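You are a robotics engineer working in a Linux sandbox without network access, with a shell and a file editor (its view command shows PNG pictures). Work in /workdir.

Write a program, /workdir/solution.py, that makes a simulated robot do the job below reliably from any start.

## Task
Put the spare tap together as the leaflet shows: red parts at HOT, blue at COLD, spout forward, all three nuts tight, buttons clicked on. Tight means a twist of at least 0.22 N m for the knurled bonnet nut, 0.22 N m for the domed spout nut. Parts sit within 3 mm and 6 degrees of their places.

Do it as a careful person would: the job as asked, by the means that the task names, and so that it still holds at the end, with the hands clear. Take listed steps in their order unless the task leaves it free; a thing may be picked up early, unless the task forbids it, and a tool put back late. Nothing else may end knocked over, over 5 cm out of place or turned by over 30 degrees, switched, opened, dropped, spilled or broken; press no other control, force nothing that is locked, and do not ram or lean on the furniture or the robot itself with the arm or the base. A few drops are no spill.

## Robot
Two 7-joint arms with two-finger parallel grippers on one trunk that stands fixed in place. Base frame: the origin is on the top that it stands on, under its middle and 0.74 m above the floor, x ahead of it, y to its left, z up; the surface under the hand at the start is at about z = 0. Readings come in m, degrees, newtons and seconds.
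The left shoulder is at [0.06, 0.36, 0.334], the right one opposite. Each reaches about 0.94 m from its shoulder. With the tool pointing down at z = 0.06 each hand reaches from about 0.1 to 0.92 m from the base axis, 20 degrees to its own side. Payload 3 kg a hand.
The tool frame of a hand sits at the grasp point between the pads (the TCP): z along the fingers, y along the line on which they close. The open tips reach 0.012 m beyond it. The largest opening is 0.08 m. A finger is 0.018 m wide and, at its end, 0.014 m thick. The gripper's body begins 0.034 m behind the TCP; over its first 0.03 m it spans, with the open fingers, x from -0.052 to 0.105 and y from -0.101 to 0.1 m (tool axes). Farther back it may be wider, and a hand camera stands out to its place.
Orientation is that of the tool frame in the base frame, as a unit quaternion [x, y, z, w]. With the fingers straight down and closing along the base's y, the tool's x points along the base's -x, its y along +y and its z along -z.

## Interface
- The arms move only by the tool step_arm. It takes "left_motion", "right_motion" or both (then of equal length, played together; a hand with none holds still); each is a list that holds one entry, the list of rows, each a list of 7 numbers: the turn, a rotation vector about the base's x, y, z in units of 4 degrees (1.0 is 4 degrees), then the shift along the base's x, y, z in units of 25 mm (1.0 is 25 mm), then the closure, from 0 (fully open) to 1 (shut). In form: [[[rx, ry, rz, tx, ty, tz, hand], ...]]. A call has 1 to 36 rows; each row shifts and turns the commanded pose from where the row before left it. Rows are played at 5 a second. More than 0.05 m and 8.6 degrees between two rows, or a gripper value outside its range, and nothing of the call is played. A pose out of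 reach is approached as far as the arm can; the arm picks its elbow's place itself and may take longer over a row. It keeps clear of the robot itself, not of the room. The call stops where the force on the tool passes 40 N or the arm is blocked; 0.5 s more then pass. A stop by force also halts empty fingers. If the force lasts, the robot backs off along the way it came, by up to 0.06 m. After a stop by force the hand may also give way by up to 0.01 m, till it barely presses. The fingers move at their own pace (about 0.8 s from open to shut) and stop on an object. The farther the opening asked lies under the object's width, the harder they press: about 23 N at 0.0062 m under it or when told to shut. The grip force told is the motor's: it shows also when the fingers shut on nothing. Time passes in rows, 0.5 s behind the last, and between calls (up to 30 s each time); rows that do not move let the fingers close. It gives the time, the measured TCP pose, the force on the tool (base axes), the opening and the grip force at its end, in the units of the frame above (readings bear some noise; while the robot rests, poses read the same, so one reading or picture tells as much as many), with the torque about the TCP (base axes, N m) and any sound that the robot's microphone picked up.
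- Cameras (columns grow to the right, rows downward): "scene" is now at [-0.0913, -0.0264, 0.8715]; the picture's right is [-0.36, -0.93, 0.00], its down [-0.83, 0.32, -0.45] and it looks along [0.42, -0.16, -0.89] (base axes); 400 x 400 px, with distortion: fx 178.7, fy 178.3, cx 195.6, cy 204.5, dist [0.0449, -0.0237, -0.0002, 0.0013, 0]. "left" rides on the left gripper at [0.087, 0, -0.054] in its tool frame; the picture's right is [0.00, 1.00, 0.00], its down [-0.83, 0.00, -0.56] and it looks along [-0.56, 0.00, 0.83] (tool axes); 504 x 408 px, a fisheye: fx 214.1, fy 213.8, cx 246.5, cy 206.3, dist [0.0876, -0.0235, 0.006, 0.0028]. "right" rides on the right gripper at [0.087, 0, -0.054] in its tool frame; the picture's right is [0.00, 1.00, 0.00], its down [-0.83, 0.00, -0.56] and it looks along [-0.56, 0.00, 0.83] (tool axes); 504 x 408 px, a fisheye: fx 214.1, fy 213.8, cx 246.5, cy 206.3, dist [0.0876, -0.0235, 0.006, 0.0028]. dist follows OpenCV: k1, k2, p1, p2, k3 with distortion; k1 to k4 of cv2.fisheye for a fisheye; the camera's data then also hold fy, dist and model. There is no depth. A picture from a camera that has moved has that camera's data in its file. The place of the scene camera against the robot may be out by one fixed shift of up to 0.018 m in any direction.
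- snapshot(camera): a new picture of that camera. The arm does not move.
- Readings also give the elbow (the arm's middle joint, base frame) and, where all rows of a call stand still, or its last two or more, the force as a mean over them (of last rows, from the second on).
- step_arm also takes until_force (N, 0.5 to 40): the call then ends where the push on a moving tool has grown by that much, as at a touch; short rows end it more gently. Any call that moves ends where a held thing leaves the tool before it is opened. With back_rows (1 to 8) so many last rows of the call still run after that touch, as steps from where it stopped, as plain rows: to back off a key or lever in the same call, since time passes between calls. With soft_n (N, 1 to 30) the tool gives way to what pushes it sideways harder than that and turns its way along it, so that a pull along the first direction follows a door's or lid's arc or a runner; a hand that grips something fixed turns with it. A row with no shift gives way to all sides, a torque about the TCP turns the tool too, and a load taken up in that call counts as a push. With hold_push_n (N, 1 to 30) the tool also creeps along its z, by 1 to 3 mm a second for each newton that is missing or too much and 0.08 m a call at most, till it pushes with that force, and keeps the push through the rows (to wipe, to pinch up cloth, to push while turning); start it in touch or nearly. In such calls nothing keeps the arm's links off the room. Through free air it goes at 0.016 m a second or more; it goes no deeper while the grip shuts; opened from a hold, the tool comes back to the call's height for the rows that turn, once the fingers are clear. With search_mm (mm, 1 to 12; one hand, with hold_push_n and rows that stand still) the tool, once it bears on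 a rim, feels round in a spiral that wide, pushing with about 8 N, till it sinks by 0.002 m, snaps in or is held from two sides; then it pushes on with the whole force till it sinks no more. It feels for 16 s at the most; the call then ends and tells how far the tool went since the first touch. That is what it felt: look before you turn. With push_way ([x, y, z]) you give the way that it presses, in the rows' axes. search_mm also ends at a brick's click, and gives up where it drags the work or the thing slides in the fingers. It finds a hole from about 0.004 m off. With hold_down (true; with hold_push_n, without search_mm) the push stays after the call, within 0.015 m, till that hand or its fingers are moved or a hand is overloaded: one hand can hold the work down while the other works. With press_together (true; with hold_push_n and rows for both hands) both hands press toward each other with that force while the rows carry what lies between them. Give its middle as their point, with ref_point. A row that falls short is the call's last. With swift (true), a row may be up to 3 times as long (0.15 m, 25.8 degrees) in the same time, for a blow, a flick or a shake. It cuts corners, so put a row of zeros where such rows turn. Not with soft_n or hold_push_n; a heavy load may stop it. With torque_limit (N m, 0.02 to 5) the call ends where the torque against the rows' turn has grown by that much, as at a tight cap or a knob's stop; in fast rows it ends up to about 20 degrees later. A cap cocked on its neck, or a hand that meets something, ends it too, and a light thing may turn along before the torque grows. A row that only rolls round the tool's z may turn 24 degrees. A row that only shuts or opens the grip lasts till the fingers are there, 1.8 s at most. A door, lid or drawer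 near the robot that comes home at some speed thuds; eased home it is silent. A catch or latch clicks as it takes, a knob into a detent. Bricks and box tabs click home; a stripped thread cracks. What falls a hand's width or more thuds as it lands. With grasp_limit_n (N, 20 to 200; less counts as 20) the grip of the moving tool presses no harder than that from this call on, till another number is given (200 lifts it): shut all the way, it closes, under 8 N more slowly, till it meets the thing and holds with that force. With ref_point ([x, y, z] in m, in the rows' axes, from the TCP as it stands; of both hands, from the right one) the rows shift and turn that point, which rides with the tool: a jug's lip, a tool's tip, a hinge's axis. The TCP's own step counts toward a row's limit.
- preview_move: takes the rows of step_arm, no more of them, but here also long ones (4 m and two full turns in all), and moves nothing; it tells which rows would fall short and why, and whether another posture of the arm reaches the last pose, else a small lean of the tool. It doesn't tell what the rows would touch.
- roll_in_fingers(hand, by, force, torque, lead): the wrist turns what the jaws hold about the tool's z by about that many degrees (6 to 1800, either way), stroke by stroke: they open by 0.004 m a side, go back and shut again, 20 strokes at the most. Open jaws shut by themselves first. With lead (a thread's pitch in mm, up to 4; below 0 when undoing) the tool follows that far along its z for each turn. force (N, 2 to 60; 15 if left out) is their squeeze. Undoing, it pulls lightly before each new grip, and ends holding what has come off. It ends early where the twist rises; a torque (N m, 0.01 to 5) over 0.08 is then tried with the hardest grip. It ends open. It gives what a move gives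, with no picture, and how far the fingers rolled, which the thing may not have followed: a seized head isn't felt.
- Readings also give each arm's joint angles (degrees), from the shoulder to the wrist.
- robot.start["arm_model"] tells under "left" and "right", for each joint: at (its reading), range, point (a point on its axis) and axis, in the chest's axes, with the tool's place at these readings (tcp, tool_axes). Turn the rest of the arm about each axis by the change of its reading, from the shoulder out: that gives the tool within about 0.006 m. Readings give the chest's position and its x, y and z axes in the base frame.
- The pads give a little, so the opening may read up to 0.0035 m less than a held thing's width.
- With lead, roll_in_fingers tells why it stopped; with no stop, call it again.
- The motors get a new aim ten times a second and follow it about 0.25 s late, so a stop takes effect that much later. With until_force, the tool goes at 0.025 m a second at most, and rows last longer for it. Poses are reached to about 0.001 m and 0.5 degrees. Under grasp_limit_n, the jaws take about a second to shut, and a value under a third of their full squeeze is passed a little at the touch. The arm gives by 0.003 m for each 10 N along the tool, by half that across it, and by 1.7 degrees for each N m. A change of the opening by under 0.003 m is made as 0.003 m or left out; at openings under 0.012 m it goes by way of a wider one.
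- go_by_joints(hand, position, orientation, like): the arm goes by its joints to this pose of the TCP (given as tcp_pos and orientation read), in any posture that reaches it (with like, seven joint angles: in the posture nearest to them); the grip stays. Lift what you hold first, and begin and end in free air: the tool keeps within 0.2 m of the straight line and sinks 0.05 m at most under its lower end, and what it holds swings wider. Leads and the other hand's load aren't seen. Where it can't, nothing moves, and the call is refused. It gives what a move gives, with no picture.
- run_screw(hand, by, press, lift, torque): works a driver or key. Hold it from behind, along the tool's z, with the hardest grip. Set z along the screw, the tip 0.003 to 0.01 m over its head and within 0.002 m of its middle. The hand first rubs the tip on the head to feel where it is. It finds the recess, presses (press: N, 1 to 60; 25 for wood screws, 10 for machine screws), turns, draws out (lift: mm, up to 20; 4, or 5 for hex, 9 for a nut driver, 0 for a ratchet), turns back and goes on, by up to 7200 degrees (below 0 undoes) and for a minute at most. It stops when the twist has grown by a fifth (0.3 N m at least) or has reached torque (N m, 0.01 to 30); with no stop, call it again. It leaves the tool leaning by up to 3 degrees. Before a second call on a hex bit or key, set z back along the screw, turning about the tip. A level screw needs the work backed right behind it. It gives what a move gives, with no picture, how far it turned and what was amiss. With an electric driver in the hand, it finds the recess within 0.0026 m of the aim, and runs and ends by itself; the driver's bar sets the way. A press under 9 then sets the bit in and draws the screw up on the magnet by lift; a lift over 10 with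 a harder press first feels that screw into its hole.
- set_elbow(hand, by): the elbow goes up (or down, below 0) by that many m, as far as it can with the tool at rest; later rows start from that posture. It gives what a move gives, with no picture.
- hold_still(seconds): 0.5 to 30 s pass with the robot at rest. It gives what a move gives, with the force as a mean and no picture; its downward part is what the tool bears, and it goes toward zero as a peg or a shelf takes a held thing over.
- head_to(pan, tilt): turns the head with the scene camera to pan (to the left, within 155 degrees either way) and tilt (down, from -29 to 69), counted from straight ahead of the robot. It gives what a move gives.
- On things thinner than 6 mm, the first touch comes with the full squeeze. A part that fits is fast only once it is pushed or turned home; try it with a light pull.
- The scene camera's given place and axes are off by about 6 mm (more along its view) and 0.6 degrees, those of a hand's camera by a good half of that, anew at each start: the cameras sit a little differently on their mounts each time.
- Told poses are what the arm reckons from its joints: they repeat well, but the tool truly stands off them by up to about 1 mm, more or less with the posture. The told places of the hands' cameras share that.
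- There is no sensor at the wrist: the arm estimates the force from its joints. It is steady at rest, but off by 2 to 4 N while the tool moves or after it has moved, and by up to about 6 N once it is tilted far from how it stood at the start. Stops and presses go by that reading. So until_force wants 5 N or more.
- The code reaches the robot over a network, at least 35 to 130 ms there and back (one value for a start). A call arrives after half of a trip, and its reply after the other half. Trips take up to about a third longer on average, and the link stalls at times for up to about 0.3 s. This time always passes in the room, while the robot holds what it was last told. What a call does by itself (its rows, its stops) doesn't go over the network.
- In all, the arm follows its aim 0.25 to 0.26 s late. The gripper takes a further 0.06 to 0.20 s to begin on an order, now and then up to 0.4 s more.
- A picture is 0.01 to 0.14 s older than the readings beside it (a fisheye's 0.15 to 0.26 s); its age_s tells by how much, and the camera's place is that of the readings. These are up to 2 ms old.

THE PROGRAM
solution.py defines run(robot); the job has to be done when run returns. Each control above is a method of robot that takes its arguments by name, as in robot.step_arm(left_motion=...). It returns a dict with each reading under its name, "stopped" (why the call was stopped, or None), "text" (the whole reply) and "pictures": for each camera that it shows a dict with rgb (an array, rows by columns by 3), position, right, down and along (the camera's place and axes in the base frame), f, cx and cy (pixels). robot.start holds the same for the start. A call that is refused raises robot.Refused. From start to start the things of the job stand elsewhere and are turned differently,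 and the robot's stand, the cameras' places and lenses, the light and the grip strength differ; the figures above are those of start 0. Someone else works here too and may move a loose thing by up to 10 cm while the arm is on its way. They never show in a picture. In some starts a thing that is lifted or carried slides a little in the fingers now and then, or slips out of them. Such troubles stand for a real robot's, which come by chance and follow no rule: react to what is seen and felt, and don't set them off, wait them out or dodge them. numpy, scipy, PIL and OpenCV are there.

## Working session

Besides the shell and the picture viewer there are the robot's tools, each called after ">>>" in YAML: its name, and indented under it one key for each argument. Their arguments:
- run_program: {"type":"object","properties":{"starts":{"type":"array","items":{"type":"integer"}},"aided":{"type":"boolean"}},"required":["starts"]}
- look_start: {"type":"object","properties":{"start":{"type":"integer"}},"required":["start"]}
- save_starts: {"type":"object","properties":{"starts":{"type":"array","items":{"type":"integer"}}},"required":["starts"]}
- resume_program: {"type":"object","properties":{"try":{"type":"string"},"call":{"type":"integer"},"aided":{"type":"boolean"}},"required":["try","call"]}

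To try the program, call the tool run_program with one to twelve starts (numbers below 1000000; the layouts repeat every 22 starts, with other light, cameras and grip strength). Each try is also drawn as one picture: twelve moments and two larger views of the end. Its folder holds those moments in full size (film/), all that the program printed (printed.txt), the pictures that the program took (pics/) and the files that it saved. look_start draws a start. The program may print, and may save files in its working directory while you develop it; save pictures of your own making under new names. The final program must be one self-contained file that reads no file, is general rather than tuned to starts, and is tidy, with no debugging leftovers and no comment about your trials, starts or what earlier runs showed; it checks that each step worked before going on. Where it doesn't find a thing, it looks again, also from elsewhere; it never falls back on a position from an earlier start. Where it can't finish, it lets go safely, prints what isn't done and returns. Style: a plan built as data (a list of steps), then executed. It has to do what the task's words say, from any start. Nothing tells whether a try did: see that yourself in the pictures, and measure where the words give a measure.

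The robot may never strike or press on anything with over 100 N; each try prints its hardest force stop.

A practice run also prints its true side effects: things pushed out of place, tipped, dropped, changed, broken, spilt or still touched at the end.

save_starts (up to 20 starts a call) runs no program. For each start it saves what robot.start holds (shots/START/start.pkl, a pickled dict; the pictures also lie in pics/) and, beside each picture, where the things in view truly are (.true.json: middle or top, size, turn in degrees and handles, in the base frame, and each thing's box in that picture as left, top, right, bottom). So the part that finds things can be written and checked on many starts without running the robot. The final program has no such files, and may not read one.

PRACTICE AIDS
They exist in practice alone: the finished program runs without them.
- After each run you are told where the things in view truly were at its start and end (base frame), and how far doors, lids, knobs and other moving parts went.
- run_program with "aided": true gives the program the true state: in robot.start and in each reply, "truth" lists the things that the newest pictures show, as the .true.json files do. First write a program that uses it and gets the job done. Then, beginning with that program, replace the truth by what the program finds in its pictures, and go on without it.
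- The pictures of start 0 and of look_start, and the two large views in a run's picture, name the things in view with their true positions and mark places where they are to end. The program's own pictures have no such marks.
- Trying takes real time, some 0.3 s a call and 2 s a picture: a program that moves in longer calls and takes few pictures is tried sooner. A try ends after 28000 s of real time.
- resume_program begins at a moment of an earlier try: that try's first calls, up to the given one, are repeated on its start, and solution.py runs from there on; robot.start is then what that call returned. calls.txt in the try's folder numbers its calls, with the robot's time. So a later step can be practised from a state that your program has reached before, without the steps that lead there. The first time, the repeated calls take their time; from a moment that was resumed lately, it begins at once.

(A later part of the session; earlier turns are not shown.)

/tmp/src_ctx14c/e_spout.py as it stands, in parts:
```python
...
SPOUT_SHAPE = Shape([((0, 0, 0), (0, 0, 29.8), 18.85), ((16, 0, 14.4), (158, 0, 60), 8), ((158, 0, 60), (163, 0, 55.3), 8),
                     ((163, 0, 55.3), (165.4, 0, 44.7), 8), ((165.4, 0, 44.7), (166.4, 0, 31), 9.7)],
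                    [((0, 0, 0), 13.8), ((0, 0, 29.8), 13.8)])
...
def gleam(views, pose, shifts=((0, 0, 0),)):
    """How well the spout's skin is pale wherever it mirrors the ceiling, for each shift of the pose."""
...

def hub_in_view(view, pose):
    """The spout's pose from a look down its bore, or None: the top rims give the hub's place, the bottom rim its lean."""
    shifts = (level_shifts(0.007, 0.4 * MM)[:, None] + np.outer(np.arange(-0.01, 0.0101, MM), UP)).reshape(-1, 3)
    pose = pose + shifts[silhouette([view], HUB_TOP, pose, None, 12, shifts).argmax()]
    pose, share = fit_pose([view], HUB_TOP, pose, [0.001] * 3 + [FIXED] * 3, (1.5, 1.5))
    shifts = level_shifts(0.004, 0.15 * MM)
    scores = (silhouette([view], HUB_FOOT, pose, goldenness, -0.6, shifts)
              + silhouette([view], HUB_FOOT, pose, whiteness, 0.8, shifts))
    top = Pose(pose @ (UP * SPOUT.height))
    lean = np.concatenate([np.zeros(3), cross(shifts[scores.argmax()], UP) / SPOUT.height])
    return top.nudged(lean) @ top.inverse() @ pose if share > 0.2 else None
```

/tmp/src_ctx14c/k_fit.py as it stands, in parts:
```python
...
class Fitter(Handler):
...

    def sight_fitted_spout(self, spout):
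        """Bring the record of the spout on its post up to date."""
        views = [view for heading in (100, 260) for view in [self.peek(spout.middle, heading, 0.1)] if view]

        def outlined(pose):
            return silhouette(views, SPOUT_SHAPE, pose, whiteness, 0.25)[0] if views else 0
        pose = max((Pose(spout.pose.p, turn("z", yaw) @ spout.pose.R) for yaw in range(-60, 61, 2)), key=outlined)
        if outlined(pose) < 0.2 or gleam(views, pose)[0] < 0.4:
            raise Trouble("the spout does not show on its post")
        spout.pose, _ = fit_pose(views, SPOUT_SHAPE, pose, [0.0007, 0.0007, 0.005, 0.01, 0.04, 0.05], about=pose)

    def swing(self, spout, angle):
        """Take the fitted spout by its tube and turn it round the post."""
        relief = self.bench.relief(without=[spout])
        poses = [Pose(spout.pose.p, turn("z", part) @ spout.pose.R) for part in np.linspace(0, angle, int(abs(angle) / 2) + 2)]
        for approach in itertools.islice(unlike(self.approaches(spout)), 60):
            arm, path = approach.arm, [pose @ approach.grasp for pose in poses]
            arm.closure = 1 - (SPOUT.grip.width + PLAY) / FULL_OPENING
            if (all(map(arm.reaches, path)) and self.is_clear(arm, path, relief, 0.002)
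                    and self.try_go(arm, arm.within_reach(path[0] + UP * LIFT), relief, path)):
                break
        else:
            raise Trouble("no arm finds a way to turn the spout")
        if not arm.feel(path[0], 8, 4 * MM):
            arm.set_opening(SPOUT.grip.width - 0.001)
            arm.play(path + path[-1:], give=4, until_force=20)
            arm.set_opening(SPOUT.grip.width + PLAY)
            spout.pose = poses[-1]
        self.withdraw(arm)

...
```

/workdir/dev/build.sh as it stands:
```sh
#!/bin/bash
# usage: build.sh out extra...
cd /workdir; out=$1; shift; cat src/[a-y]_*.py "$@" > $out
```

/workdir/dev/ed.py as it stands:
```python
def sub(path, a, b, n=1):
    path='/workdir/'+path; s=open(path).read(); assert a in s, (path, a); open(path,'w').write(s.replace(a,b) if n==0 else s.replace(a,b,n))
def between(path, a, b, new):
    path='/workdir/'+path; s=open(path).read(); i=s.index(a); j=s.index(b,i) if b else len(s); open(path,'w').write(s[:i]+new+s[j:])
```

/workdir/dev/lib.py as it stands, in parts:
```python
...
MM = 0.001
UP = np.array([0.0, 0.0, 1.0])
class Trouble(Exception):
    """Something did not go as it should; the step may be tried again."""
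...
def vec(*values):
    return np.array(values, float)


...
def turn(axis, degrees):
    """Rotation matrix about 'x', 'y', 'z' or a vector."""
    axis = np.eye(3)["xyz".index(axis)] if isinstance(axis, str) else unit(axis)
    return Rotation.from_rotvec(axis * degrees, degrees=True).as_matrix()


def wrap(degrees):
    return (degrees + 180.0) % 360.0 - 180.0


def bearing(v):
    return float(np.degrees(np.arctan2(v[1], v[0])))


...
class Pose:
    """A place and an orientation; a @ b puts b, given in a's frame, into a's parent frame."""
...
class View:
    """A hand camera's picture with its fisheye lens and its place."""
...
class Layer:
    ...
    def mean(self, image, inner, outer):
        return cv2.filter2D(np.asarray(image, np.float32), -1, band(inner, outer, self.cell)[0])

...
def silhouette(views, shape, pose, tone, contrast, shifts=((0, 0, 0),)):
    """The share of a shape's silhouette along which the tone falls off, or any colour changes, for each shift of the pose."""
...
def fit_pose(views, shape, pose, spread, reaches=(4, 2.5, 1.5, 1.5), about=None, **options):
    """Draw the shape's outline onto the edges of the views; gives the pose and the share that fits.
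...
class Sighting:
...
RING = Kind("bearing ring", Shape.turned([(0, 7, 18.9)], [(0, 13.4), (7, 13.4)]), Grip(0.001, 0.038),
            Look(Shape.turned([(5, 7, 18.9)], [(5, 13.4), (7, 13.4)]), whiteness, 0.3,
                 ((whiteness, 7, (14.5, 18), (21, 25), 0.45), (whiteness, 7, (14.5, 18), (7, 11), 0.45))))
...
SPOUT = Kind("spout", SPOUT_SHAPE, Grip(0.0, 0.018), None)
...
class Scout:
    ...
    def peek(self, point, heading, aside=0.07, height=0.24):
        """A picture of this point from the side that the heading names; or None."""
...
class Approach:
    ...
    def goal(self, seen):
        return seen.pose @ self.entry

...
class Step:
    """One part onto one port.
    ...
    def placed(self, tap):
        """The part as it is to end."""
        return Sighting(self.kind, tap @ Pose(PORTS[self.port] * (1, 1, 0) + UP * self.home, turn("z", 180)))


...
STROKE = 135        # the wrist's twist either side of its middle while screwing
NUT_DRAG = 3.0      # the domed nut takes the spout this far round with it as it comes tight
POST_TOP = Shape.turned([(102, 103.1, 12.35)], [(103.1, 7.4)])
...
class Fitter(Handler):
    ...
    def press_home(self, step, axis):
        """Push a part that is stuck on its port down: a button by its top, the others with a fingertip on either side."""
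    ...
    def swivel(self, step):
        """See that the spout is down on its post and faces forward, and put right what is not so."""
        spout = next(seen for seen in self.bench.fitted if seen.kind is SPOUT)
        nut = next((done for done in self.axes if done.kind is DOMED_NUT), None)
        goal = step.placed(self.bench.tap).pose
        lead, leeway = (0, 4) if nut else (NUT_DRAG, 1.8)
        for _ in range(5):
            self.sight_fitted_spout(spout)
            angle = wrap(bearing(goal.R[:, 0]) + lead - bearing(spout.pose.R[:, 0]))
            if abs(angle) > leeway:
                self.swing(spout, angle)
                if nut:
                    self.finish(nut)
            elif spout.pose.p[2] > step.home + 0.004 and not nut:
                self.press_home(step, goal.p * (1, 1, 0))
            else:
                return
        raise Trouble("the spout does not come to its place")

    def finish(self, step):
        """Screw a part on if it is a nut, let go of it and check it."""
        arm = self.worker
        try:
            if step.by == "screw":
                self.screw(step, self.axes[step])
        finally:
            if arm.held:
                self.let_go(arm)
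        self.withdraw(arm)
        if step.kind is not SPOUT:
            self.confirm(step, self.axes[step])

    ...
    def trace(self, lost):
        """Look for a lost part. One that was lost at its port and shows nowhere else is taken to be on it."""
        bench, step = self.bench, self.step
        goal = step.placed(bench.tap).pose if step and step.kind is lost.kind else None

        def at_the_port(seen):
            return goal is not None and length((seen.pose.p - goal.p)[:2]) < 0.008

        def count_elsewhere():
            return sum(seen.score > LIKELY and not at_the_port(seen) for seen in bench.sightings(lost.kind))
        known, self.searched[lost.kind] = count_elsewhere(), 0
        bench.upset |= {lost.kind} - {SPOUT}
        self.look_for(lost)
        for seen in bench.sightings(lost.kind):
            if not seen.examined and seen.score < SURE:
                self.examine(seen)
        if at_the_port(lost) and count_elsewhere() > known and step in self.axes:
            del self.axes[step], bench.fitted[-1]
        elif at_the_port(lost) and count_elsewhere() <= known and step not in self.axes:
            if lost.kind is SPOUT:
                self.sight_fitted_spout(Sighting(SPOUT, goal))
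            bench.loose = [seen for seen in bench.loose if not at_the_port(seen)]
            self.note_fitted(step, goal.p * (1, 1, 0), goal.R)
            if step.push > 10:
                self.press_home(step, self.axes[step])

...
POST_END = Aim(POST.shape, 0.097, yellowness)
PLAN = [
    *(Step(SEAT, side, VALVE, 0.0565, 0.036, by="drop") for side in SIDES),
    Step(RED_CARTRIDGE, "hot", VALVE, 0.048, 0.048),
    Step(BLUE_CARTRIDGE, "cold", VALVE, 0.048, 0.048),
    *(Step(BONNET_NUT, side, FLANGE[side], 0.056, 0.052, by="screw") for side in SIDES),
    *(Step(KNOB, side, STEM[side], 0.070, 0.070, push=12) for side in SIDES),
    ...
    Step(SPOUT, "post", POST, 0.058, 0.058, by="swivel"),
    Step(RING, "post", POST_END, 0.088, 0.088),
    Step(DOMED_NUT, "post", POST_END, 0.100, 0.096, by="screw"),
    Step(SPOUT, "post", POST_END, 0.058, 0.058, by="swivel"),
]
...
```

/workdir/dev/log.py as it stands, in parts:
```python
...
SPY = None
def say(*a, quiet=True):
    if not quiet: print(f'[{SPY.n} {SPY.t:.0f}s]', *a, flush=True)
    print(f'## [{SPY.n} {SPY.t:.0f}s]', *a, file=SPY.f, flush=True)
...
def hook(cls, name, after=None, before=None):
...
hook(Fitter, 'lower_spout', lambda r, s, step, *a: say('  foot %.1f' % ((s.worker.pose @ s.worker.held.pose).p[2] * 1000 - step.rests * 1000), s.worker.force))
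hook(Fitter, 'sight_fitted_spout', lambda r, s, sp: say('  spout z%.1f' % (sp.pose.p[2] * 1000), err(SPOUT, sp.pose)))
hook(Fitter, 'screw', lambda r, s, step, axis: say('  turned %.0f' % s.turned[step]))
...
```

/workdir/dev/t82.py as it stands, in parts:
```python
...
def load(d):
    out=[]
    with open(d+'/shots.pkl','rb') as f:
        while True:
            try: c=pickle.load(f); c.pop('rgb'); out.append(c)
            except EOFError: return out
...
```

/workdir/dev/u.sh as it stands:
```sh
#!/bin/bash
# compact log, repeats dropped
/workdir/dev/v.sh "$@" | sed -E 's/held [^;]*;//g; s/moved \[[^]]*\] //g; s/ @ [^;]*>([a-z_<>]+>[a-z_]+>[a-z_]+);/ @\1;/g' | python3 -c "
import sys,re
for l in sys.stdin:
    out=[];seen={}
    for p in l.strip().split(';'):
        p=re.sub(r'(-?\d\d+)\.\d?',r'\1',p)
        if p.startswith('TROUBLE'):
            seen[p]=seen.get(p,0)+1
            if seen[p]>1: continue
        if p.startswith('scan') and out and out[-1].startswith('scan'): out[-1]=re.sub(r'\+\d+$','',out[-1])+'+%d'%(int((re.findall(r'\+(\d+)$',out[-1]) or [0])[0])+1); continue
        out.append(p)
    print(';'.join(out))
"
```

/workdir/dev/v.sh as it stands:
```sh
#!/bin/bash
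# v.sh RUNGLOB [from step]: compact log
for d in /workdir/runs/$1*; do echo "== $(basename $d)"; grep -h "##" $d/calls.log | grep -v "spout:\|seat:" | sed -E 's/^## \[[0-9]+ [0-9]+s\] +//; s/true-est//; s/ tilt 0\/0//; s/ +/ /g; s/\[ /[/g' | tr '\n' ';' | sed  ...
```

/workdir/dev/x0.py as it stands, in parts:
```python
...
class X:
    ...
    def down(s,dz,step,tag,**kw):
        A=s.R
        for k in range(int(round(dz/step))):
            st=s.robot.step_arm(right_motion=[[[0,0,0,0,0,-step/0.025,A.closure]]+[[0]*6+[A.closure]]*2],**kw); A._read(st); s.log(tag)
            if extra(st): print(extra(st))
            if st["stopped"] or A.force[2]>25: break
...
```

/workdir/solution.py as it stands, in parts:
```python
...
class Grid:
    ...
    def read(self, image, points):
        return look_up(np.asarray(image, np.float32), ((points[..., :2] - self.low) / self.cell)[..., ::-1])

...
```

```bash
cd /workdir; PYTHONPATH=dev python - <<'E'
from ed import *
sub('src/e_spout.py','''def hub_in_view(view, pose):''','''def spout_on_post(views, pose):
    """The pose of a spout on its post, or None; from the upright one given it may be turned, sagging or not fully down."""
    for yaws, sags, lifts in ((range(-60, 61, 2), (0, 3), range(0, 31, 2)), (np.arange(-2, 2.1, 0.5), range(-2, 3), (-1, 0, 1))):
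        poses = [Pose(pose.p, pose.R @ turn("z", yaw) @ turn("y", sag)) for yaw in yaws for sag in sags]
        shifts = np.outer(lifts, UP) * MM
        scores = np.array([silhouette(views, SPOUT_SHAPE, pose, whiteness, 0.25, shifts) for pose in poses])
        pose = poses[scores.max(1).argmax()] + shifts[scores.max(0).argmax()]
    if scores.max() < 0.2 or gleam(views, pose)[0] < 0.4:
        return None
    return fit_pose(views, SPOUT_SHAPE, pose, [0.0007, 0.0007, 0.003, 0.01, 0.03, 0.05], (2.5, 1.5, 1.5), about=pose)[0]


def hub_in_view(view, pose):''')
between('src/k_fit.py','    def sight_fitted_spout(self, spout):','    def swing(self','''    def sight_fitted_spout(self, spout, home):
        """Bring the record of the spout on its post up to date; home is where its foot belongs."""
        views = [view for heading in (100, 260) for view in [self.peek(spout.middle, heading, 0.1)] if view]
        pose = views and spout_on_post(views, Pose(home, turn("z", bearing(spout.pose.R[:, 0]))))
        if not pose:
            raise Trouble("the spout does not show on its post")
        spout.pose = pose

''')
E
sed -n '/def sight_fitted_spout/,/def swing/p' src/k_fit.py; cat dev/ed.py; cat dev/res.sh; cat /tmp/l.py; cat dev/r3.py; sed -n '/^def restore/,$p' dev/log.py
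```

```text
    def sight_fitted_spout(self, spout, home):
        """Bring the record of the spout on its post up to date; home is where its foot belongs."""
        views = [view for heading in (100, 260) for view in [self.peek(spout.middle, heading, 0.1)] if view]
        pose = views and spout_on_post(views, Pose(home, turn("z", bearing(spout.pose.R[:, 0]))))
        if not pose:
            raise Trouble("the spout does not show on its post")
        spout.pose = pose

    def swing(self, spout, angle):
def sub(path, a, b, n=1):
    path='/workdir/'+path; s=open(path).read(); assert a in s, (path, a); open(path,'w').write(s.replace(a,b) if n==0 else s.replace(a,b,n))
def between(path, a, b, new):
    path='/workdir/'+path; s=open(path).read(); i=s.index(a); j=s.index(b,i) if b else len(s); open(path,'w').write(s[:i]+new+s[j:])
#!/bin/bash
# res.sh RUN STEP [runner]: build a resuming solution with the state embedded
cd /workdir; python - "$@" <<'P'
import sys,pickle,zlib,base64,glob,os
d=glob.glob(f'/workdir/runs/{sys.argv[1]}*')[0]; raw=open(f'{d}/state{sys.argv[2]}.pkl','rb').read()
open('/tmp/st.py','w').write(f"\nimport base64\nSTATE='state{sys.argv[2]}.pkl'\nopen(STATE,'wb').write(zlib.decompress(base64.b64decode({base64.b64encode(zlib.compress(raw))!r})))\n")
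print(os.path.basename(d),'call',pickle.loads(raw)['n'])
P
dev/build.sh solution.py dev/log.py /tmp/st.py ${3:-dev/r3.py}
LAST=14
_restore=restore
def restore(f,path):
    _restore(f,path); b=f.bench
    for st in PLAN[:12]: f.axes[st]=st.placed(b.tap).pose.p*(1,1,0)
    a=f.worker; print(SPY.start['right_joint angles'], a.polar(a.pose), a.spare_reach(a.pose), a.twist(a.pose), SPY.start['right_elbow'])
    sp=[x for x in b.loose if x.kind is SPOUT][0]; sp.pose=settled(SPOUT, turn('z',-30)@SPOUT_AT_REST)+vec(.328,-.62,0); f.troubled=True; f.lost=[sp]
    b.loose=[x for x in b.loose if x.kind is not SPOUT]

def run(robot):
    global SPY
    SPY = Spy(robot); f = Fitter(SPY)
    restore(f, STATE); first = int(STATE.split('state')[-1][:-4])
    try:
        for step in PLAN[first:globals().get('LAST', 99)]:
            if not f.insist(f.carry_out, step): break
        f.insist(f.stand_down); say('finished', quiet=False)
    except Exception:
        say(SPY.step, brief(), quiet=False)
def restore(f, path):
    st = pickle.load(open(path, 'rb')); N = lambda L: [Sighting(BYNAME[n], Pose(p, R), sc) for n, p, R, sc in L]
    b = f.bench = Bench.__new__(Bench); b.tap = Pose(*st['tap']); b.fixtures = st['fixtures'].astype(np.float32); b.clutter = st['clutter'].astype(np.float32)
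    b.top = st.get('top', TABLE.xy[..., 1] > -0.5); b.upset = set(); b.false_alarms = []; b.old_edges = st.get('old_edges', {}); b.shown = st['shown'].astype(np.float32); b.inspected = st['inspected']; f.assembled = [s.placed(b.tap) for s in PLAN if s.by != 'swivel']; b.loose, b.fitted = N(st['loose']), N(st['fitted']); f.worker = f.arms[st['worker']]; f.helper = f.arms[1 - st['worker']]
    for a, c, g, k in zip(f.arms, st['cor'], st['gain'], st['closure']): a.correction, a.gain, a.closure = c, g, k
BYNAME = {k.name: k for k in KINDS + (SPOUT,)}
```

```bash
cd /workdir; PYTHONPATH=dev python - <<'E'
from ed import *
between('src/k_fit.py','        lead, leeway = (0, 4) if nut','    def finish(self','''        for leeway in (2.5, 4, 5) if nut else (1.1, 1.1, 1.1, 1.5, 2, 3):
            self.sight_fitted_spout(spout, goal.p)
            angle = wrap(bearing(goal.R[:, 0]) + NUT_DRAG * (not nut) - bearing(spout.pose.R[:, 0]))
            if spout.pose.p[2] > step.home + 0.004 and not nut:
                self.press_home(step, goal.p * (1, 1, 0))
            elif abs(angle) > leeway:
                self.swing(spout, angle)
                if nut:
                    self.finish(nut)
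            else:
                return
        raise Trouble("the spout does not come to its place")

''')
sub('src/k_fit.py','self.sight_fitted_spout(Sighting(SPOUT, goal))','self.sight_fitted_spout(Sighting(SPOUT, goal), goal.p)')
sub('src/k_fit.py','NUT_DRAG = 3.0 ','NUT_DRAG = 2.8 ')
sub('src/l_plan.py','''    Step(RING, "post", POST_END, 0.088, 0.088),
''','''    Step(RING, "post", POST_END, 0.088, 0.088),
    Step(SPOUT, "post", POST_END, 0.058, 0.058, by="swivel"),
''')
sub('dev/log.py',"lambda r, s, sp: say('  spout z","lambda r, s, sp, home: say('  spout z")
E
dev/build.sh dev/lib.py; cd dev; export OMP_NUM_THREADS=1 OPENBLAS_NUM_THREADS=1; cat > t91.py <<'E'
from lib import *
import pickle,time,sys
o=pickle.load(open('/tmp/fitted.pkl','rb'))
def V(c):
    c=dict(c); c['rgb']=cv2.imdecode(c['rgb'],1)
    return View(c,c['p'],c['opening'],c['cor'],c['gain'])
R=[]
for n,tap,sp,S in o:
    if not sp: continue
    home=PLAN[13].placed(Pose(*tap)).pose
    for a,b in zip(S[::2],S[1::2]):
        T=[t for t in a['truth']+b['truth'] if 'swivel spout' in t['name']]
        if not T or b['n']-a['n']>12 or T[0]['centre'][2]>0.1: continue
        t=T[0]; va,vb=V(a),V(b)
        P=[spout_on_post(v,Pose(home.p,turn('z',bearing(home.R[:,0])))) for v in ([va,vb],[va],[vb])]
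        if any(p is None for p in P): print(n,a['step'],[p is None for p in P]); continue
        R.append([a['step']]+[x for p in P for x in (wrap(t['yaw']-bearing(p.R[:,0])-90),((t['centre']-p@vec(.08,0,.036))*1000)[1],p.p[2]*1000)])
R=np.array(R); np.set_printoptions(precision=2,suppress=True,linewidth=150)
for st in (13,16):
    r=R[R[:,0]==st]; print(st,len(r)); print(' mean',r.mean(0)); print(' sd  ',r.std(0)); print(' min ',r.min(0)); print(' max ',r.max(0))
E
python t91.py
```

```text
13 62
 mean [13.   -0.36  0.35 57.97 -1.74  1.68 59.53  1.2  -1.46 57.92]
 sd   [0.   0.47 0.71 1.11 1.23 2.01 1.71 1.29 1.56 1.09]
 min  [13.   -1.39 -1.19 56.   -5.51 -2.41 55.89 -2.29 -4.93 55.76]
 max  [13.    0.64  1.77 62.14  1.43  5.14 64.65  3.68  2.82 60.6 ]
16 64
 mean [16.   -0.58  0.45 58.37 -3.32  4.13 59.22  0.28 -1.08 57.31]
 sd   [0.   0.5  0.64 0.99 1.14 1.54 1.82 1.69 2.43 1.76]
 min  [16.   -2.36 -0.58 56.28 -5.95  0.2  54.97 -2.91 -8.61 54.33]
 max  [16.    0.31  2.14 60.77 -0.34  7.89 64.3   5.41  3.48 62.52]
```

```bash
cd /workdir; PYTHONPATH=dev python - <<'E'
from ed import *
sub('src/k_fit.py','spout.pose.p[2] > step.home + 0.004 and not nut','spout.pose.p[2] > step.home + 0.005 and not nut')
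E
cat > /tmp/l.py <<'E'
NUT_DRAG=-1.5
_restore=restore
def restore(f,path):
    _restore(f,path); b=f.bench
    for st in PLAN[:13]: f.axes[st]=st.placed(b.tap).pose.p*(1,1,0)
def _tr(r,s,*a): say('  truth',[(t['name'][:12],t['yaw'],t['centre'][2]) for t in SPY.truth if 'spout' in t['name']])
hook(Fitter,'sight_fitted_spout',_tr)
E
dev/res.sh 061_start125 13 "/tmp/l.py dev/r3.py"
```

```text
061_start125 call 979
```

>>> resume_program:
  try: "061_start125"
  call: 979
  aided: true

```text
start 125: the program ran to its end; ended at 1710 s after 216 calls; force stops 1, the hardest at 40 N; side effects: none; picture: runs/062_start125/film.png
truly, at the start (base frame, m): red cartridge middle [0.321, 0.242, 0.03], turned -8.0 degrees; acrylic knob middle [0.41, 0.117, 0.016], turned -165.0 degrees; rubber valve seat middle [0.383, 0.26, 0.006], turned -36.0 degrees; blue cartridge middle [0.307, -0.006, 0.03], turned -42.0 degrees; acrylic knob middle [0.505, 0.114, 0.016], turned 115.0 degrees; spray diverter middle [0.39, 0.039, 0.017], turned 79.0 degrees; nylon bearing ring middle [0.286, -0.114, 0.004], turned -130.0 degrees; nylon bearing ring middle [0.099, -0.183, 0.004], turned 163.0 degrees; swivel spout middle [0.274, -0.421, 0.033], turned -2.0 degrees; knurled bonnet nut middle [0.155, 0.208, 0.008], turned -159.0 degrees; red index button middle [0.279, -0.216, 0.005], turned -150.0 degrees; knurled bonnet nut middle [0.239, 0.142, 0.008], turned -100.0 degrees; blue index button middle [0.264, -0.286, 0.005], turned -171.0 degrees; domed spout nut middle [0.295, 0.061, 0.013], turned -65.0 degrees; tap leaflet middle [0.56, -0.161, 0.133], turned -85.0 degrees; can opener leaflet middle [0.579, 0.44, 0.133], turned -90.0 degrees
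truly, at the end (base frame, m): red cartridge middle [0.39, -0.048, 0.078], turned -39.0 degrees; acrylic knob middle [0.39, -0.253, 0.086], turned 158.0 degrees; rubber valve seat middle [0.39, -0.048, 0.042], turned -63.0 degrees; blue cartridge middle [0.39, -0.252, 0.078], turned -79.0 degrees; acrylic knob middle [0.39, -0.048, 0.086], turned 178.0 degrees; spray diverter middle [0.39, -0.149, 0.097], turned 42.0 degrees; nylon bearing ring middle [0.39, -0.15, 0.092], turned -133.0 degrees; swivel spout middle [0.31, -0.15, 0.094], turned -90.0 degrees; knurled bonnet nut middle [0.39, -0.252, 0.06], turned -77.0 degrees; red index button middle [0.39, -0.048, 0.107], turned -107.0 degrees; knurled bonnet nut middle [0.39, -0.048, 0.06], turned -16.0 degrees; domed spout nut middle [0.39, -0.15, 0.109], turned 27.0 degrees; can opener shell middle [0.26, 0.608, 0.054], turned -90.0 degrees; iron foot weight middle [0.4, 0.6, 0.016], turned 0.0 degrees; large drive gear middle [0.345, 0.81, 0.009], turned -90.0 degrees; pump leaflet middle [0.579, -0.727, 0.133], turned -90.0 degrees
[216 1710s] finished
```

```bash
cd /workdir; dev/u.sh 062_start125 | cut -c1-1500; grep -n "truth" runs/062_start125/calls.log | cut -c1-200; grep -n " swing \| screw \| stroke \|press_home" runs/062_start125/calls.log | tail -50 | cut -c1-150
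```

```text
== 062_start125

13 spout facing forward;spout z79 [-0.2 0.5 -1.6] tilt 5/3 yaw -90/-90;truth [('swivel spout', -90, 0.109), ('domed spout ', -65, 0.013), ('spout rest', -93, 0.023)];PRESS;spout z57 [-0.3 0.9 0.1] tilt 3/2 yaw -90/-90;truth [('swivel spout', -90, 0.091), ('domed spout ', -65, 0.013), ('spout rest', -93, 0.023)];swing -1.7;spout z58 [0.6 1.6 -1.3] tilt 3/2 yaw -91/269;truth [('swivel spout', -91, 0.091), ('domed spout ', -65, 0.013), ('spout rest', -93, 0.023)];
14 bearing ring on the post;close bearing ring [327 132] right lean0 0.97 [0.4 0.5 0. ];port [0.5 0.8];foot 2.1 [-0.9 3.1 -1.5] ;done [0.4 -0.1 1. ] tilt 3/0;
15 spout facing forward;spout z57 [-0.3 -0.1 -0.7] tilt 3/1 yaw -91/269;truth [('swivel spout', -91, 0.091), ('domed spout ', -65, 0.013), ('spout rest', -93, 0.023)];
16 domed nut on the post;close domed nut [295 59] right lean0 0.83 [0.4 -0.1 -0. ];port [0.4 0. ];foot 0.1 [1.4 2.2 -2.5] ;turned 1104;done [0.5 0.7 0. ];
17 spout facing forward;spout z59 [0. 0.6 -3.9] tilt 0/2 yaw -94/266;truth [('swivel spout', -94, 0.094), ('domed spout ', 29, 0.109), ('spout rest', -93, 0.023)];swing 3.7;turned 1423;done [0.5 0.7 0. ];spout z58 [0.4 0.5 -1.3] tilt 0/1 yaw -90/-90;truth [('swivel spout', -90, 0.094), ('domed spout ', 27, 0.109), ('spout rest', -93, 0.023)];finished;

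10:## [9 1418s]   truth [('swivel spout', -90.0, 0.109), ('domed spout ', -65.0, 0.013), ('spout rest', -93.0, 0.023)]
24:## [23 1438s]   truth [('swivel spout', -90.0, 0.091), ('domed spout ', -65.0, 0.013), ('spout rest', -93.0, 0.023)]
40:## [39 1464s]   truth [('swivel spout', -91.0, 0.091), ('domed spout ', -65.0, 0.013), ('spout rest', -93.0, 0.023)]
90:## [84 1513s]   truth [('swivel spout', -91.0, 0.091), ('domed spout ', -65.0, 0.013), ('spout rest', -93.0, 0.023)]
178:## [166 1634s]   truth [('swivel spout', -94.0, 0.094), ('domed spout ', 29.0, 0.109), ('spout rest', -93.0, 0.023)]
225:## [212 1701s]   truth [('swivel spout', -90.0, 0.094), ('domed spout ', 27.0, 0.109), ('spout rest', -93.0, 0.023)]
144:135 1596 screw r 1 rz0 dz0.0 c0.35  [ 389.8 -151.1  115.5] F [ 0.3  1.4 -2.2] Tz0.03 op52.4 gf0  
145:136 1600 screw r 13 rz270 dz1.1 c0.35  [ 389.8 -150.9  116.1] F [ 1.2  2.6 -2.3] Tz0.05 op52.4 gf0  
146:137 1600 screw r 1 rz0 dz0.0 c0.35  [ 389.9 -150.9  116.3] F [ 1.   2.5 -2.4] Tz0.05 op52.4 gf0  
147:138 1602 screw r 1 rz0 dz0.0 c1.00 {'grasp_limit_n': 32} [ 389.5 -150.2  116.1] F [ 1.7  6.  -2.5] Tz0.05 op36.5 gf29  
148:139 1603 screw r 2 rz0 dz0.0 c1.00  [ 389.5 -150.2  116.1] F [ 1.8  6.5 -2.4] Tz0.03 op36.5 gf29  
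149:140 1604 screw r 23 rz-270 dz-1.1 c1.00 {'torque_limit': 0.35} [ 389.2 -150.3  116.2] F [-1.2  1.9 -3.5] Tz0.12 op36.5 gf29 ['stopped in row 3 (ri
150:141 1605 screw r 1 rz0 dz0.0 c0.35  [ 389.2 -150.4  116.1] F [-0.9  1.6 -4.1] Tz0.05 op52.4 gf0  
151:142 1606 screw r 3 rz13 dz-2.3 c0.35  [ 389.5 -150.4  114.1] F [-0.4  3.6 -2.6] Tz0.01 op52.4 gf0  
152:143 1607 screw r 1 rz0 dz0.0 c0.35  [ 389.5 -150.4  114.2] F [-0.4  3.3 -2.6] Tz0.02 op52.4 gf0  
153:144 1608 screw r 1 rz0 dz0.0 c1.00 {'grasp_limit_n': 32} [ 389.5 -150.4  114.2] F [ 0.1  2.8 -2.5] Tz0.07 op37.4 gf29  
154:145 1610 screw r 2 rz0 dz0.0 c1.00  [ 389.5 -150.4  114.2] F [-0.5  3.3 -2.4] Tz0.11 op37.4 gf29  
155:146 1611 screw r 23 rz-270 dz-1.1 c1.00 {'torque_limit': 0.35} [ 389.6 -150.3  114.2] F [ 0.   2.  -2.6] Tz0.11 op36.5 gf26 ['stopped in row 2 (ri
156:147 1612 screw r 1 rz0 dz0.0 c0.35  [ 389.6 -150.4  114.1] F [-0.6  1.9 -2.7] Tz0.28 op52.4 gf0  
157:148 1613 screw r 1 rz15 dz-0.3 c0.35  [ 389.2 -151.3  113.9] F [-2.4  1.  -3. ] Tz0.10 op52.4 gf0  
158:149 1613 screw r 1 rz0 dz0.0 c0.35  [ 389.2 -150.9  113.8] F [-1.4  1.2 -2.7] Tz0.12 op52.4 gf0  
159:150 1615 screw r 1 rz0 dz0.0 c1.00 {'grasp_limit_n': 32} [ 389.  -150.5  113.7] F [-2.1  1.6 -2.8] Tz0.07 op37.4 gf29  
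160:151 1616 screw r 2 rz0 dz0.0 c1.00  [ 389.  -150.5  113.7] F [-1.3  0.6 -2.6] Tz0.19 op37.4 gf29  
161:152 1620 screw r 18 rz-71 dz-0.9 c1.00  [ 389.3 -150.2  113.4] F [-0.5  1.8 -1.4] Tz0.11 op37.2 gf29  
179:## [166 1634s]   swing 3.7
180:168 1640 swing r 15 rz86 dz-30.7 c0.65  [ 302.6 -145.3  142.5] F [-0.7  1.7 -2.8] Tz0.14 op28.1 gf0  
181:169 1643 swing r 10 rz0 dz-40.0 c0.65 {'until_force': 8} [ 302.9 -145.6  102.5] F [-1.3  2.6 -1. ] Tz0.25 op28.1 gf0  
182:170 1644 swing r 1 rz0 dz0.0 c0.79  [ 302.9 -145.6  102.5] F [-2.   3.1 -0.8] Tz0.22 op17.7 gf19  
183:171 1645 swing r 4 rz4 dz0.0 c0.79 {'until_force': 20} [ 302.9 -150.1  102.3] F [-2.1  4.7 -3.5] Tz0.08 op17.7 gf19  
184:172 1646 swing r 1 rz0 dz0.0 c0.65  [ 302.6 -151.2  102.4] F [-1.6  2.1 -3.8] Tz0.05 op27.7 gf0  
185:173 1648 swing r 6 rz0 dz50.0 c0.65  [ 302.4 -150.9  152.4] F [ 0.3  2.6 -2.2] Tz0.10 op27.7 gf0  
187:176 1652 screw r 8 rz0 dz-31.1 c0.35 {'until_force': 8} [ 389.6 -151.4  116.3] F [-0.1  4.  -1.1] Tz0.35 op51.7 gf0  
188:177 1652 screw r 1 rz0 dz0.0 c0.35  [ 389.7 -151.4  116.4] F [-0.3  3.8 -1.4] Tz0.35 op51.7 gf0  
189:178 1654 screw r 3 rz4 dz-2.1 c0.35  [ 389.9 -151.4  113.9] F [-0.2  2.  -0.9] Tz0.46 op51.7 gf0  
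190:179 1654 screw r 1 rz0 dz0.0 c0.35  [ 389.8 -151.4  113.8] F [-0.2  2.1 -1. ] Tz0.46 op51.7 gf0  
191:180 1656 screw r 1 rz0 dz0.0 c1.00 {'grasp_limit_n': 32} [ 389.6 -150.5  114. ] F [-0.2  2.5 -0.6] Tz0.50 op37.4 gf29  
192:181 1657 screw r 2 rz0 dz0.0 c1.00  [ 389.6 -150.5  114. ] F [-0.1  2.3 -0.6] Tz0.52 op37.4 gf29  
193:182 1664 screw r 23 rz-270 dz-1.1 c1.00 {'torque_limit': 0.35} [ 389.8 -150.5  114.4] F [ 0.9  0.2 -0.5] Tz0.41 op37.4 gf29  
194:183 1665 screw r 1 rz0 dz0.0 c0.35  [ 389.8 -150.5  114.4] F [ 0.8 -0.1 -2.4] Tz0.14 op52.2 gf0  
195:184 1669 screw r 13 rz270 dz1.1 c0.35  [ 389.4 -151.   115.9] F [-1.   1.1 -1.6] Tz-0.02 op52.2 gf0  
196:185 1669 screw r 1 rz0 dz0.0 c0.35  [ 389.3 -151.1  115.2] F [-1.3  1.  -1.7] Tz0.01 op52.2 gf0  
197:186 1670 screw r 1 rz0 dz0.0 c1.00 {'grasp_limit_n': 32} [ 389.1 -150.8  115.1] F [-1.4  1.6 -1.8] Tz0.04 op37.2 gf29  
198:187 1671 screw r 2 rz0 dz0.0 c1.00  [ 389.2 -150.8  115.1] F [-1.6  2.  -1.7] Tz0.03 op37.2 gf29  
199:188 1673 screw r 23 rz-270 dz-1.1 c1.00 {'torque_limit': 0.35} [ 389.3 -150.3  115.1] F [ 0.5  2.5 -2.5] Tz0.06 op36.9 gf29 ['stopped in row 3 (ri
200:189 1674 screw r 1 rz0 dz0.0 c0.35  [ 389.3 -150.3  115. ] F [ 0.7  2.3 -2.4] Tz0.04 op51.9 gf0  
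201:190 1675 screw r 2 rz25 dz-1.2 c0.35  [ 389.4 -150.5  113.6] F [-0.5  2.2 -2.8] Tz0.20 op51.9 gf0  
202:191 1676 screw r 1 rz0 dz0.0 c0.35  [ 389.2 -151.2  114. ] F [-0.6  2.7 -2.7] Tz0.15 op51.9 gf0  
203:192 1677 screw r 1 rz0 dz0.0 c1.00 {'grasp_limit_n': 32} [ 389.  -150.7  114. ] F [-4.6  3.7 -1.3] Tz0.21 op37.2 gf29  
204:193 1678 screw r 2 rz0 dz0.0 c1.00  [ 389.  -150.7  113.9] F [-3.8  3.5 -2.1] Tz0.33 op37.2 gf29  
205:194 1679 screw r 23 rz-270 dz-1.1 c1.00 {'torque_limit': 0.35} [ 389.5 -150.3  113.9] F [ 1.8  0.4 -2.8] Tz0.26 op36.7 gf29 ['stopped in row 3 (ri
206:195 1680 screw r 1 rz0 dz0.0 c0.35  [ 389.5 -150.3  113.9] F [-0.1  1.  -2.8] Tz0.22 op51.7 gf0  
207:196 1681 screw r 2 rz23 dz0.0 c0.35  [ 389.5 -151.3  113.7] F [ 0.1  0.7 -3.9] Tz-0.08 op51.7 gf0  
208:197 1682 screw r 1 rz0 dz0.0 c0.35  [ 389.5 -151.2  113.8] F [-0.1  0.7 -4.1] Tz-0.07 op51.7 gf0  
209:198 1683 screw r 1 rz0 dz0.0 c1.00 {'grasp_limit_n': 32} [ 389.  -150.5  113.6] F [-1.5  4.  -3.6] Tz-0.11 op37.2 gf29  
210:199 1684 screw r 2 rz0 dz0.0 c1.00  [ 389.  -150.5  113.6] F [-1.3  3.9 -3.7] Tz-0.07 op37.2 gf29  
211:200 1688 screw r 18 rz-70 dz-0.9 c1.00  [ 389.7 -150.6  113.5] F [-0.7  4.7 -1.4] Tz0.36 op37.4 gf29  
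```

```bash
cd /workdir; PYTHONPATH=dev python - <<'E'
from ed import *
sub('src/k_fit.py','for leeway in (2.5, 4, 5) if nut','for leeway in (1.8, 2.5, 4, 5) if nut')
E
grep -n -B6 -A3 "arm was blocked" runs/061_start121/calls.log | cut -c1-230 | head -40; grep -n -B14 "does not go in" runs/061_start123/calls.log | cut -c1-200
```

```text
159-175 287 hand_over l 12 rz0 dz-38.6 c0.40 {'until_force': 8} [449.9   3.  302.6] F [-0.9 -1.2  1.8] Tz0.20 op47.9 gf0  
160-176 288 hand_over l 1 rz0 dz0.0 c0.40  [449.9   3.2 302.6] F [-0.9 -1.3  1.9] Tz0.19 op47.9 gf0  
161-177 289 hand_over l 1 rz0 dz0.0 c1.00 {'grasp_limit_n': 200.0} [450.    3.4 301.9] F [-3.7  0.   1.3] Tz0.08 op17.5 gf26  
162-178 290 hand_over l 2 rz0 dz0.0 c1.00  [450.    3.4 301.9] F [-3.5  0.1  1.2] Tz0.06 op17.1 gf26  
163-179 292 hand_over r 1 rz0 dz0.0 c0.65  [538.   -3.2 303.4] F [-0.9  4.1  1.3] Tz0.30 op27.6 gf0  
164-180 293 hand_over r 1 rz0 dz0.0 c0.40  [538.   -3.2 303.3] F [-0.9  4.   1.2] Tz0.30 op47.6 gf0  
165:181 295 hand_over r 6 rz0 dz72.4 c0.40  [585.  -67.9 357.3] F [0.5 3.7 1.5] Tz0.38 op47.6 gf0 ['stopped in row 6 (right hand): the arm was blocked (hand on '] 
166:## [181 295s] TROUBLE the right arm was stopped: stopped in row 6 (right hand): the arm was blocked (hand on som @ move_aside>set_aside>right_the_spout>hand_over>move>follow
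167-182 296  l 3 rz0 dz0.0 c1.00  [450.3   2.7 301.3] F [-2.7 -0.4  0.6] Tz0.30 op17.1 gf27  
168-183 298  r 3 rz0 dz0.0 c0.40  [584.9 -67.7 357. ] F [0.5 2.7 1.4] Tz0.33 op47.6 gf0  
169-185 306 hand_over r 36 rz-76 dz3.3 c0.40  [ 238.  -670.8  359.4] F [ 1.  -0.3  0.4] Tz0.09 op47.6 gf0  
931-879 1262 sight_port r 1 rz0 dz0.0 c1.00  [ 360.2 -233.3  167.6] F [ 0.5  2.3 -1.7] Tz-0.16 op36.7 gf22  
932-880 snapshot {'camera': 'right'} []
933-## [880 1262s]    held true-est [ 1.4  0.5 -0.1] tilt 0/0 op36.7
934-881 1264 sight_port r 5 rz0 dz-20.0 c1.00  [ 440.1 -199.6  147.4] F [1.4 1.6 0.7] Tz-0.02 op36.4 gf21  
935-882 1265 sight_port r 1 rz0 dz0.0 c1.00  [ 440.1 -199.6  147.8] F [ 1.2  0.6 -0.1] Tz-0.03 op36.4 gf21  
936-883 snapshot {'camera': 'right'} []
937-## [883 1265s]    held true-est [ 0.3  0.5 -3.1] tilt 0/0 op36.4
938-## [883 1265s]   port [-0.4 -0.6]
939-884 1266 lower r 3 rz0 dz-22.0 c1.00  [ 439.6 -199.9  125.7] F [0.5 0.3 1. ] Tz0.10 op36.4 gf21  
940-885 1268 lower r 9 rz0 dz-12.9 c1.00 {'until_force': np.float64(6.0)} [ 439.7 -199.8  120.4] F [-1.7  1.3  0.4] Tz0.09 op36.4 gf21 ['stopped in row 5 (right hand): the force on the tool changed'] 
941-886 1269 lower r 6 rz0 dz-8.9 c1.00 {'until_force': np.float64(8.399999999999999)} [ 439.7 -199.8  120.4] F [ 0.3  1.2 -0.1] Tz0.11 op36.4 gf22 ['stopped in row 4 (right hand): the force on the to
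942-887 1274 lower r 2 rz0 dz0.0 c1.00 {'hold_push_n': 8, 'search_mm': 4, 'push_way': [0, 0, -1]} [ 439.6 -199.8  120.4] F [0.6 1.2 1.2] Tz0.02 op36.4 gf21 ['stopped in row 2 (right hand): it sank and
943-   TEXT 
944-888 1276 lower r 6 rz1 dz-8.9 c1.00 {'until_force': np.float64(8.399999999999999)} [ 439.6 -199.8  120.4] F [0.6 0.9 0.9] Tz0.02 op36.4 gf21 ['stopped in row 4 (right hand): the force on the tool 
945:## [888 1276s] TROUBLE the domed nut on the post does not go in @ carry_out>lower
```

```bash
cd /workdir; cp -r src /tmp/src_ctx15a; dev/build.sh solution.py dev/log.py dev/r1.py; python -c "import ast;ast.parse(open('/workdir/solution.py').read())"; cat dev/r1.py
```

```text
_run = run
def run(robot):
    global SPY
    SPY = Spy(robot)
    try: _run(SPY)
    except Exception: say(SPY.step, brief(), quiet=False)
    say('end', quiet=False)
```

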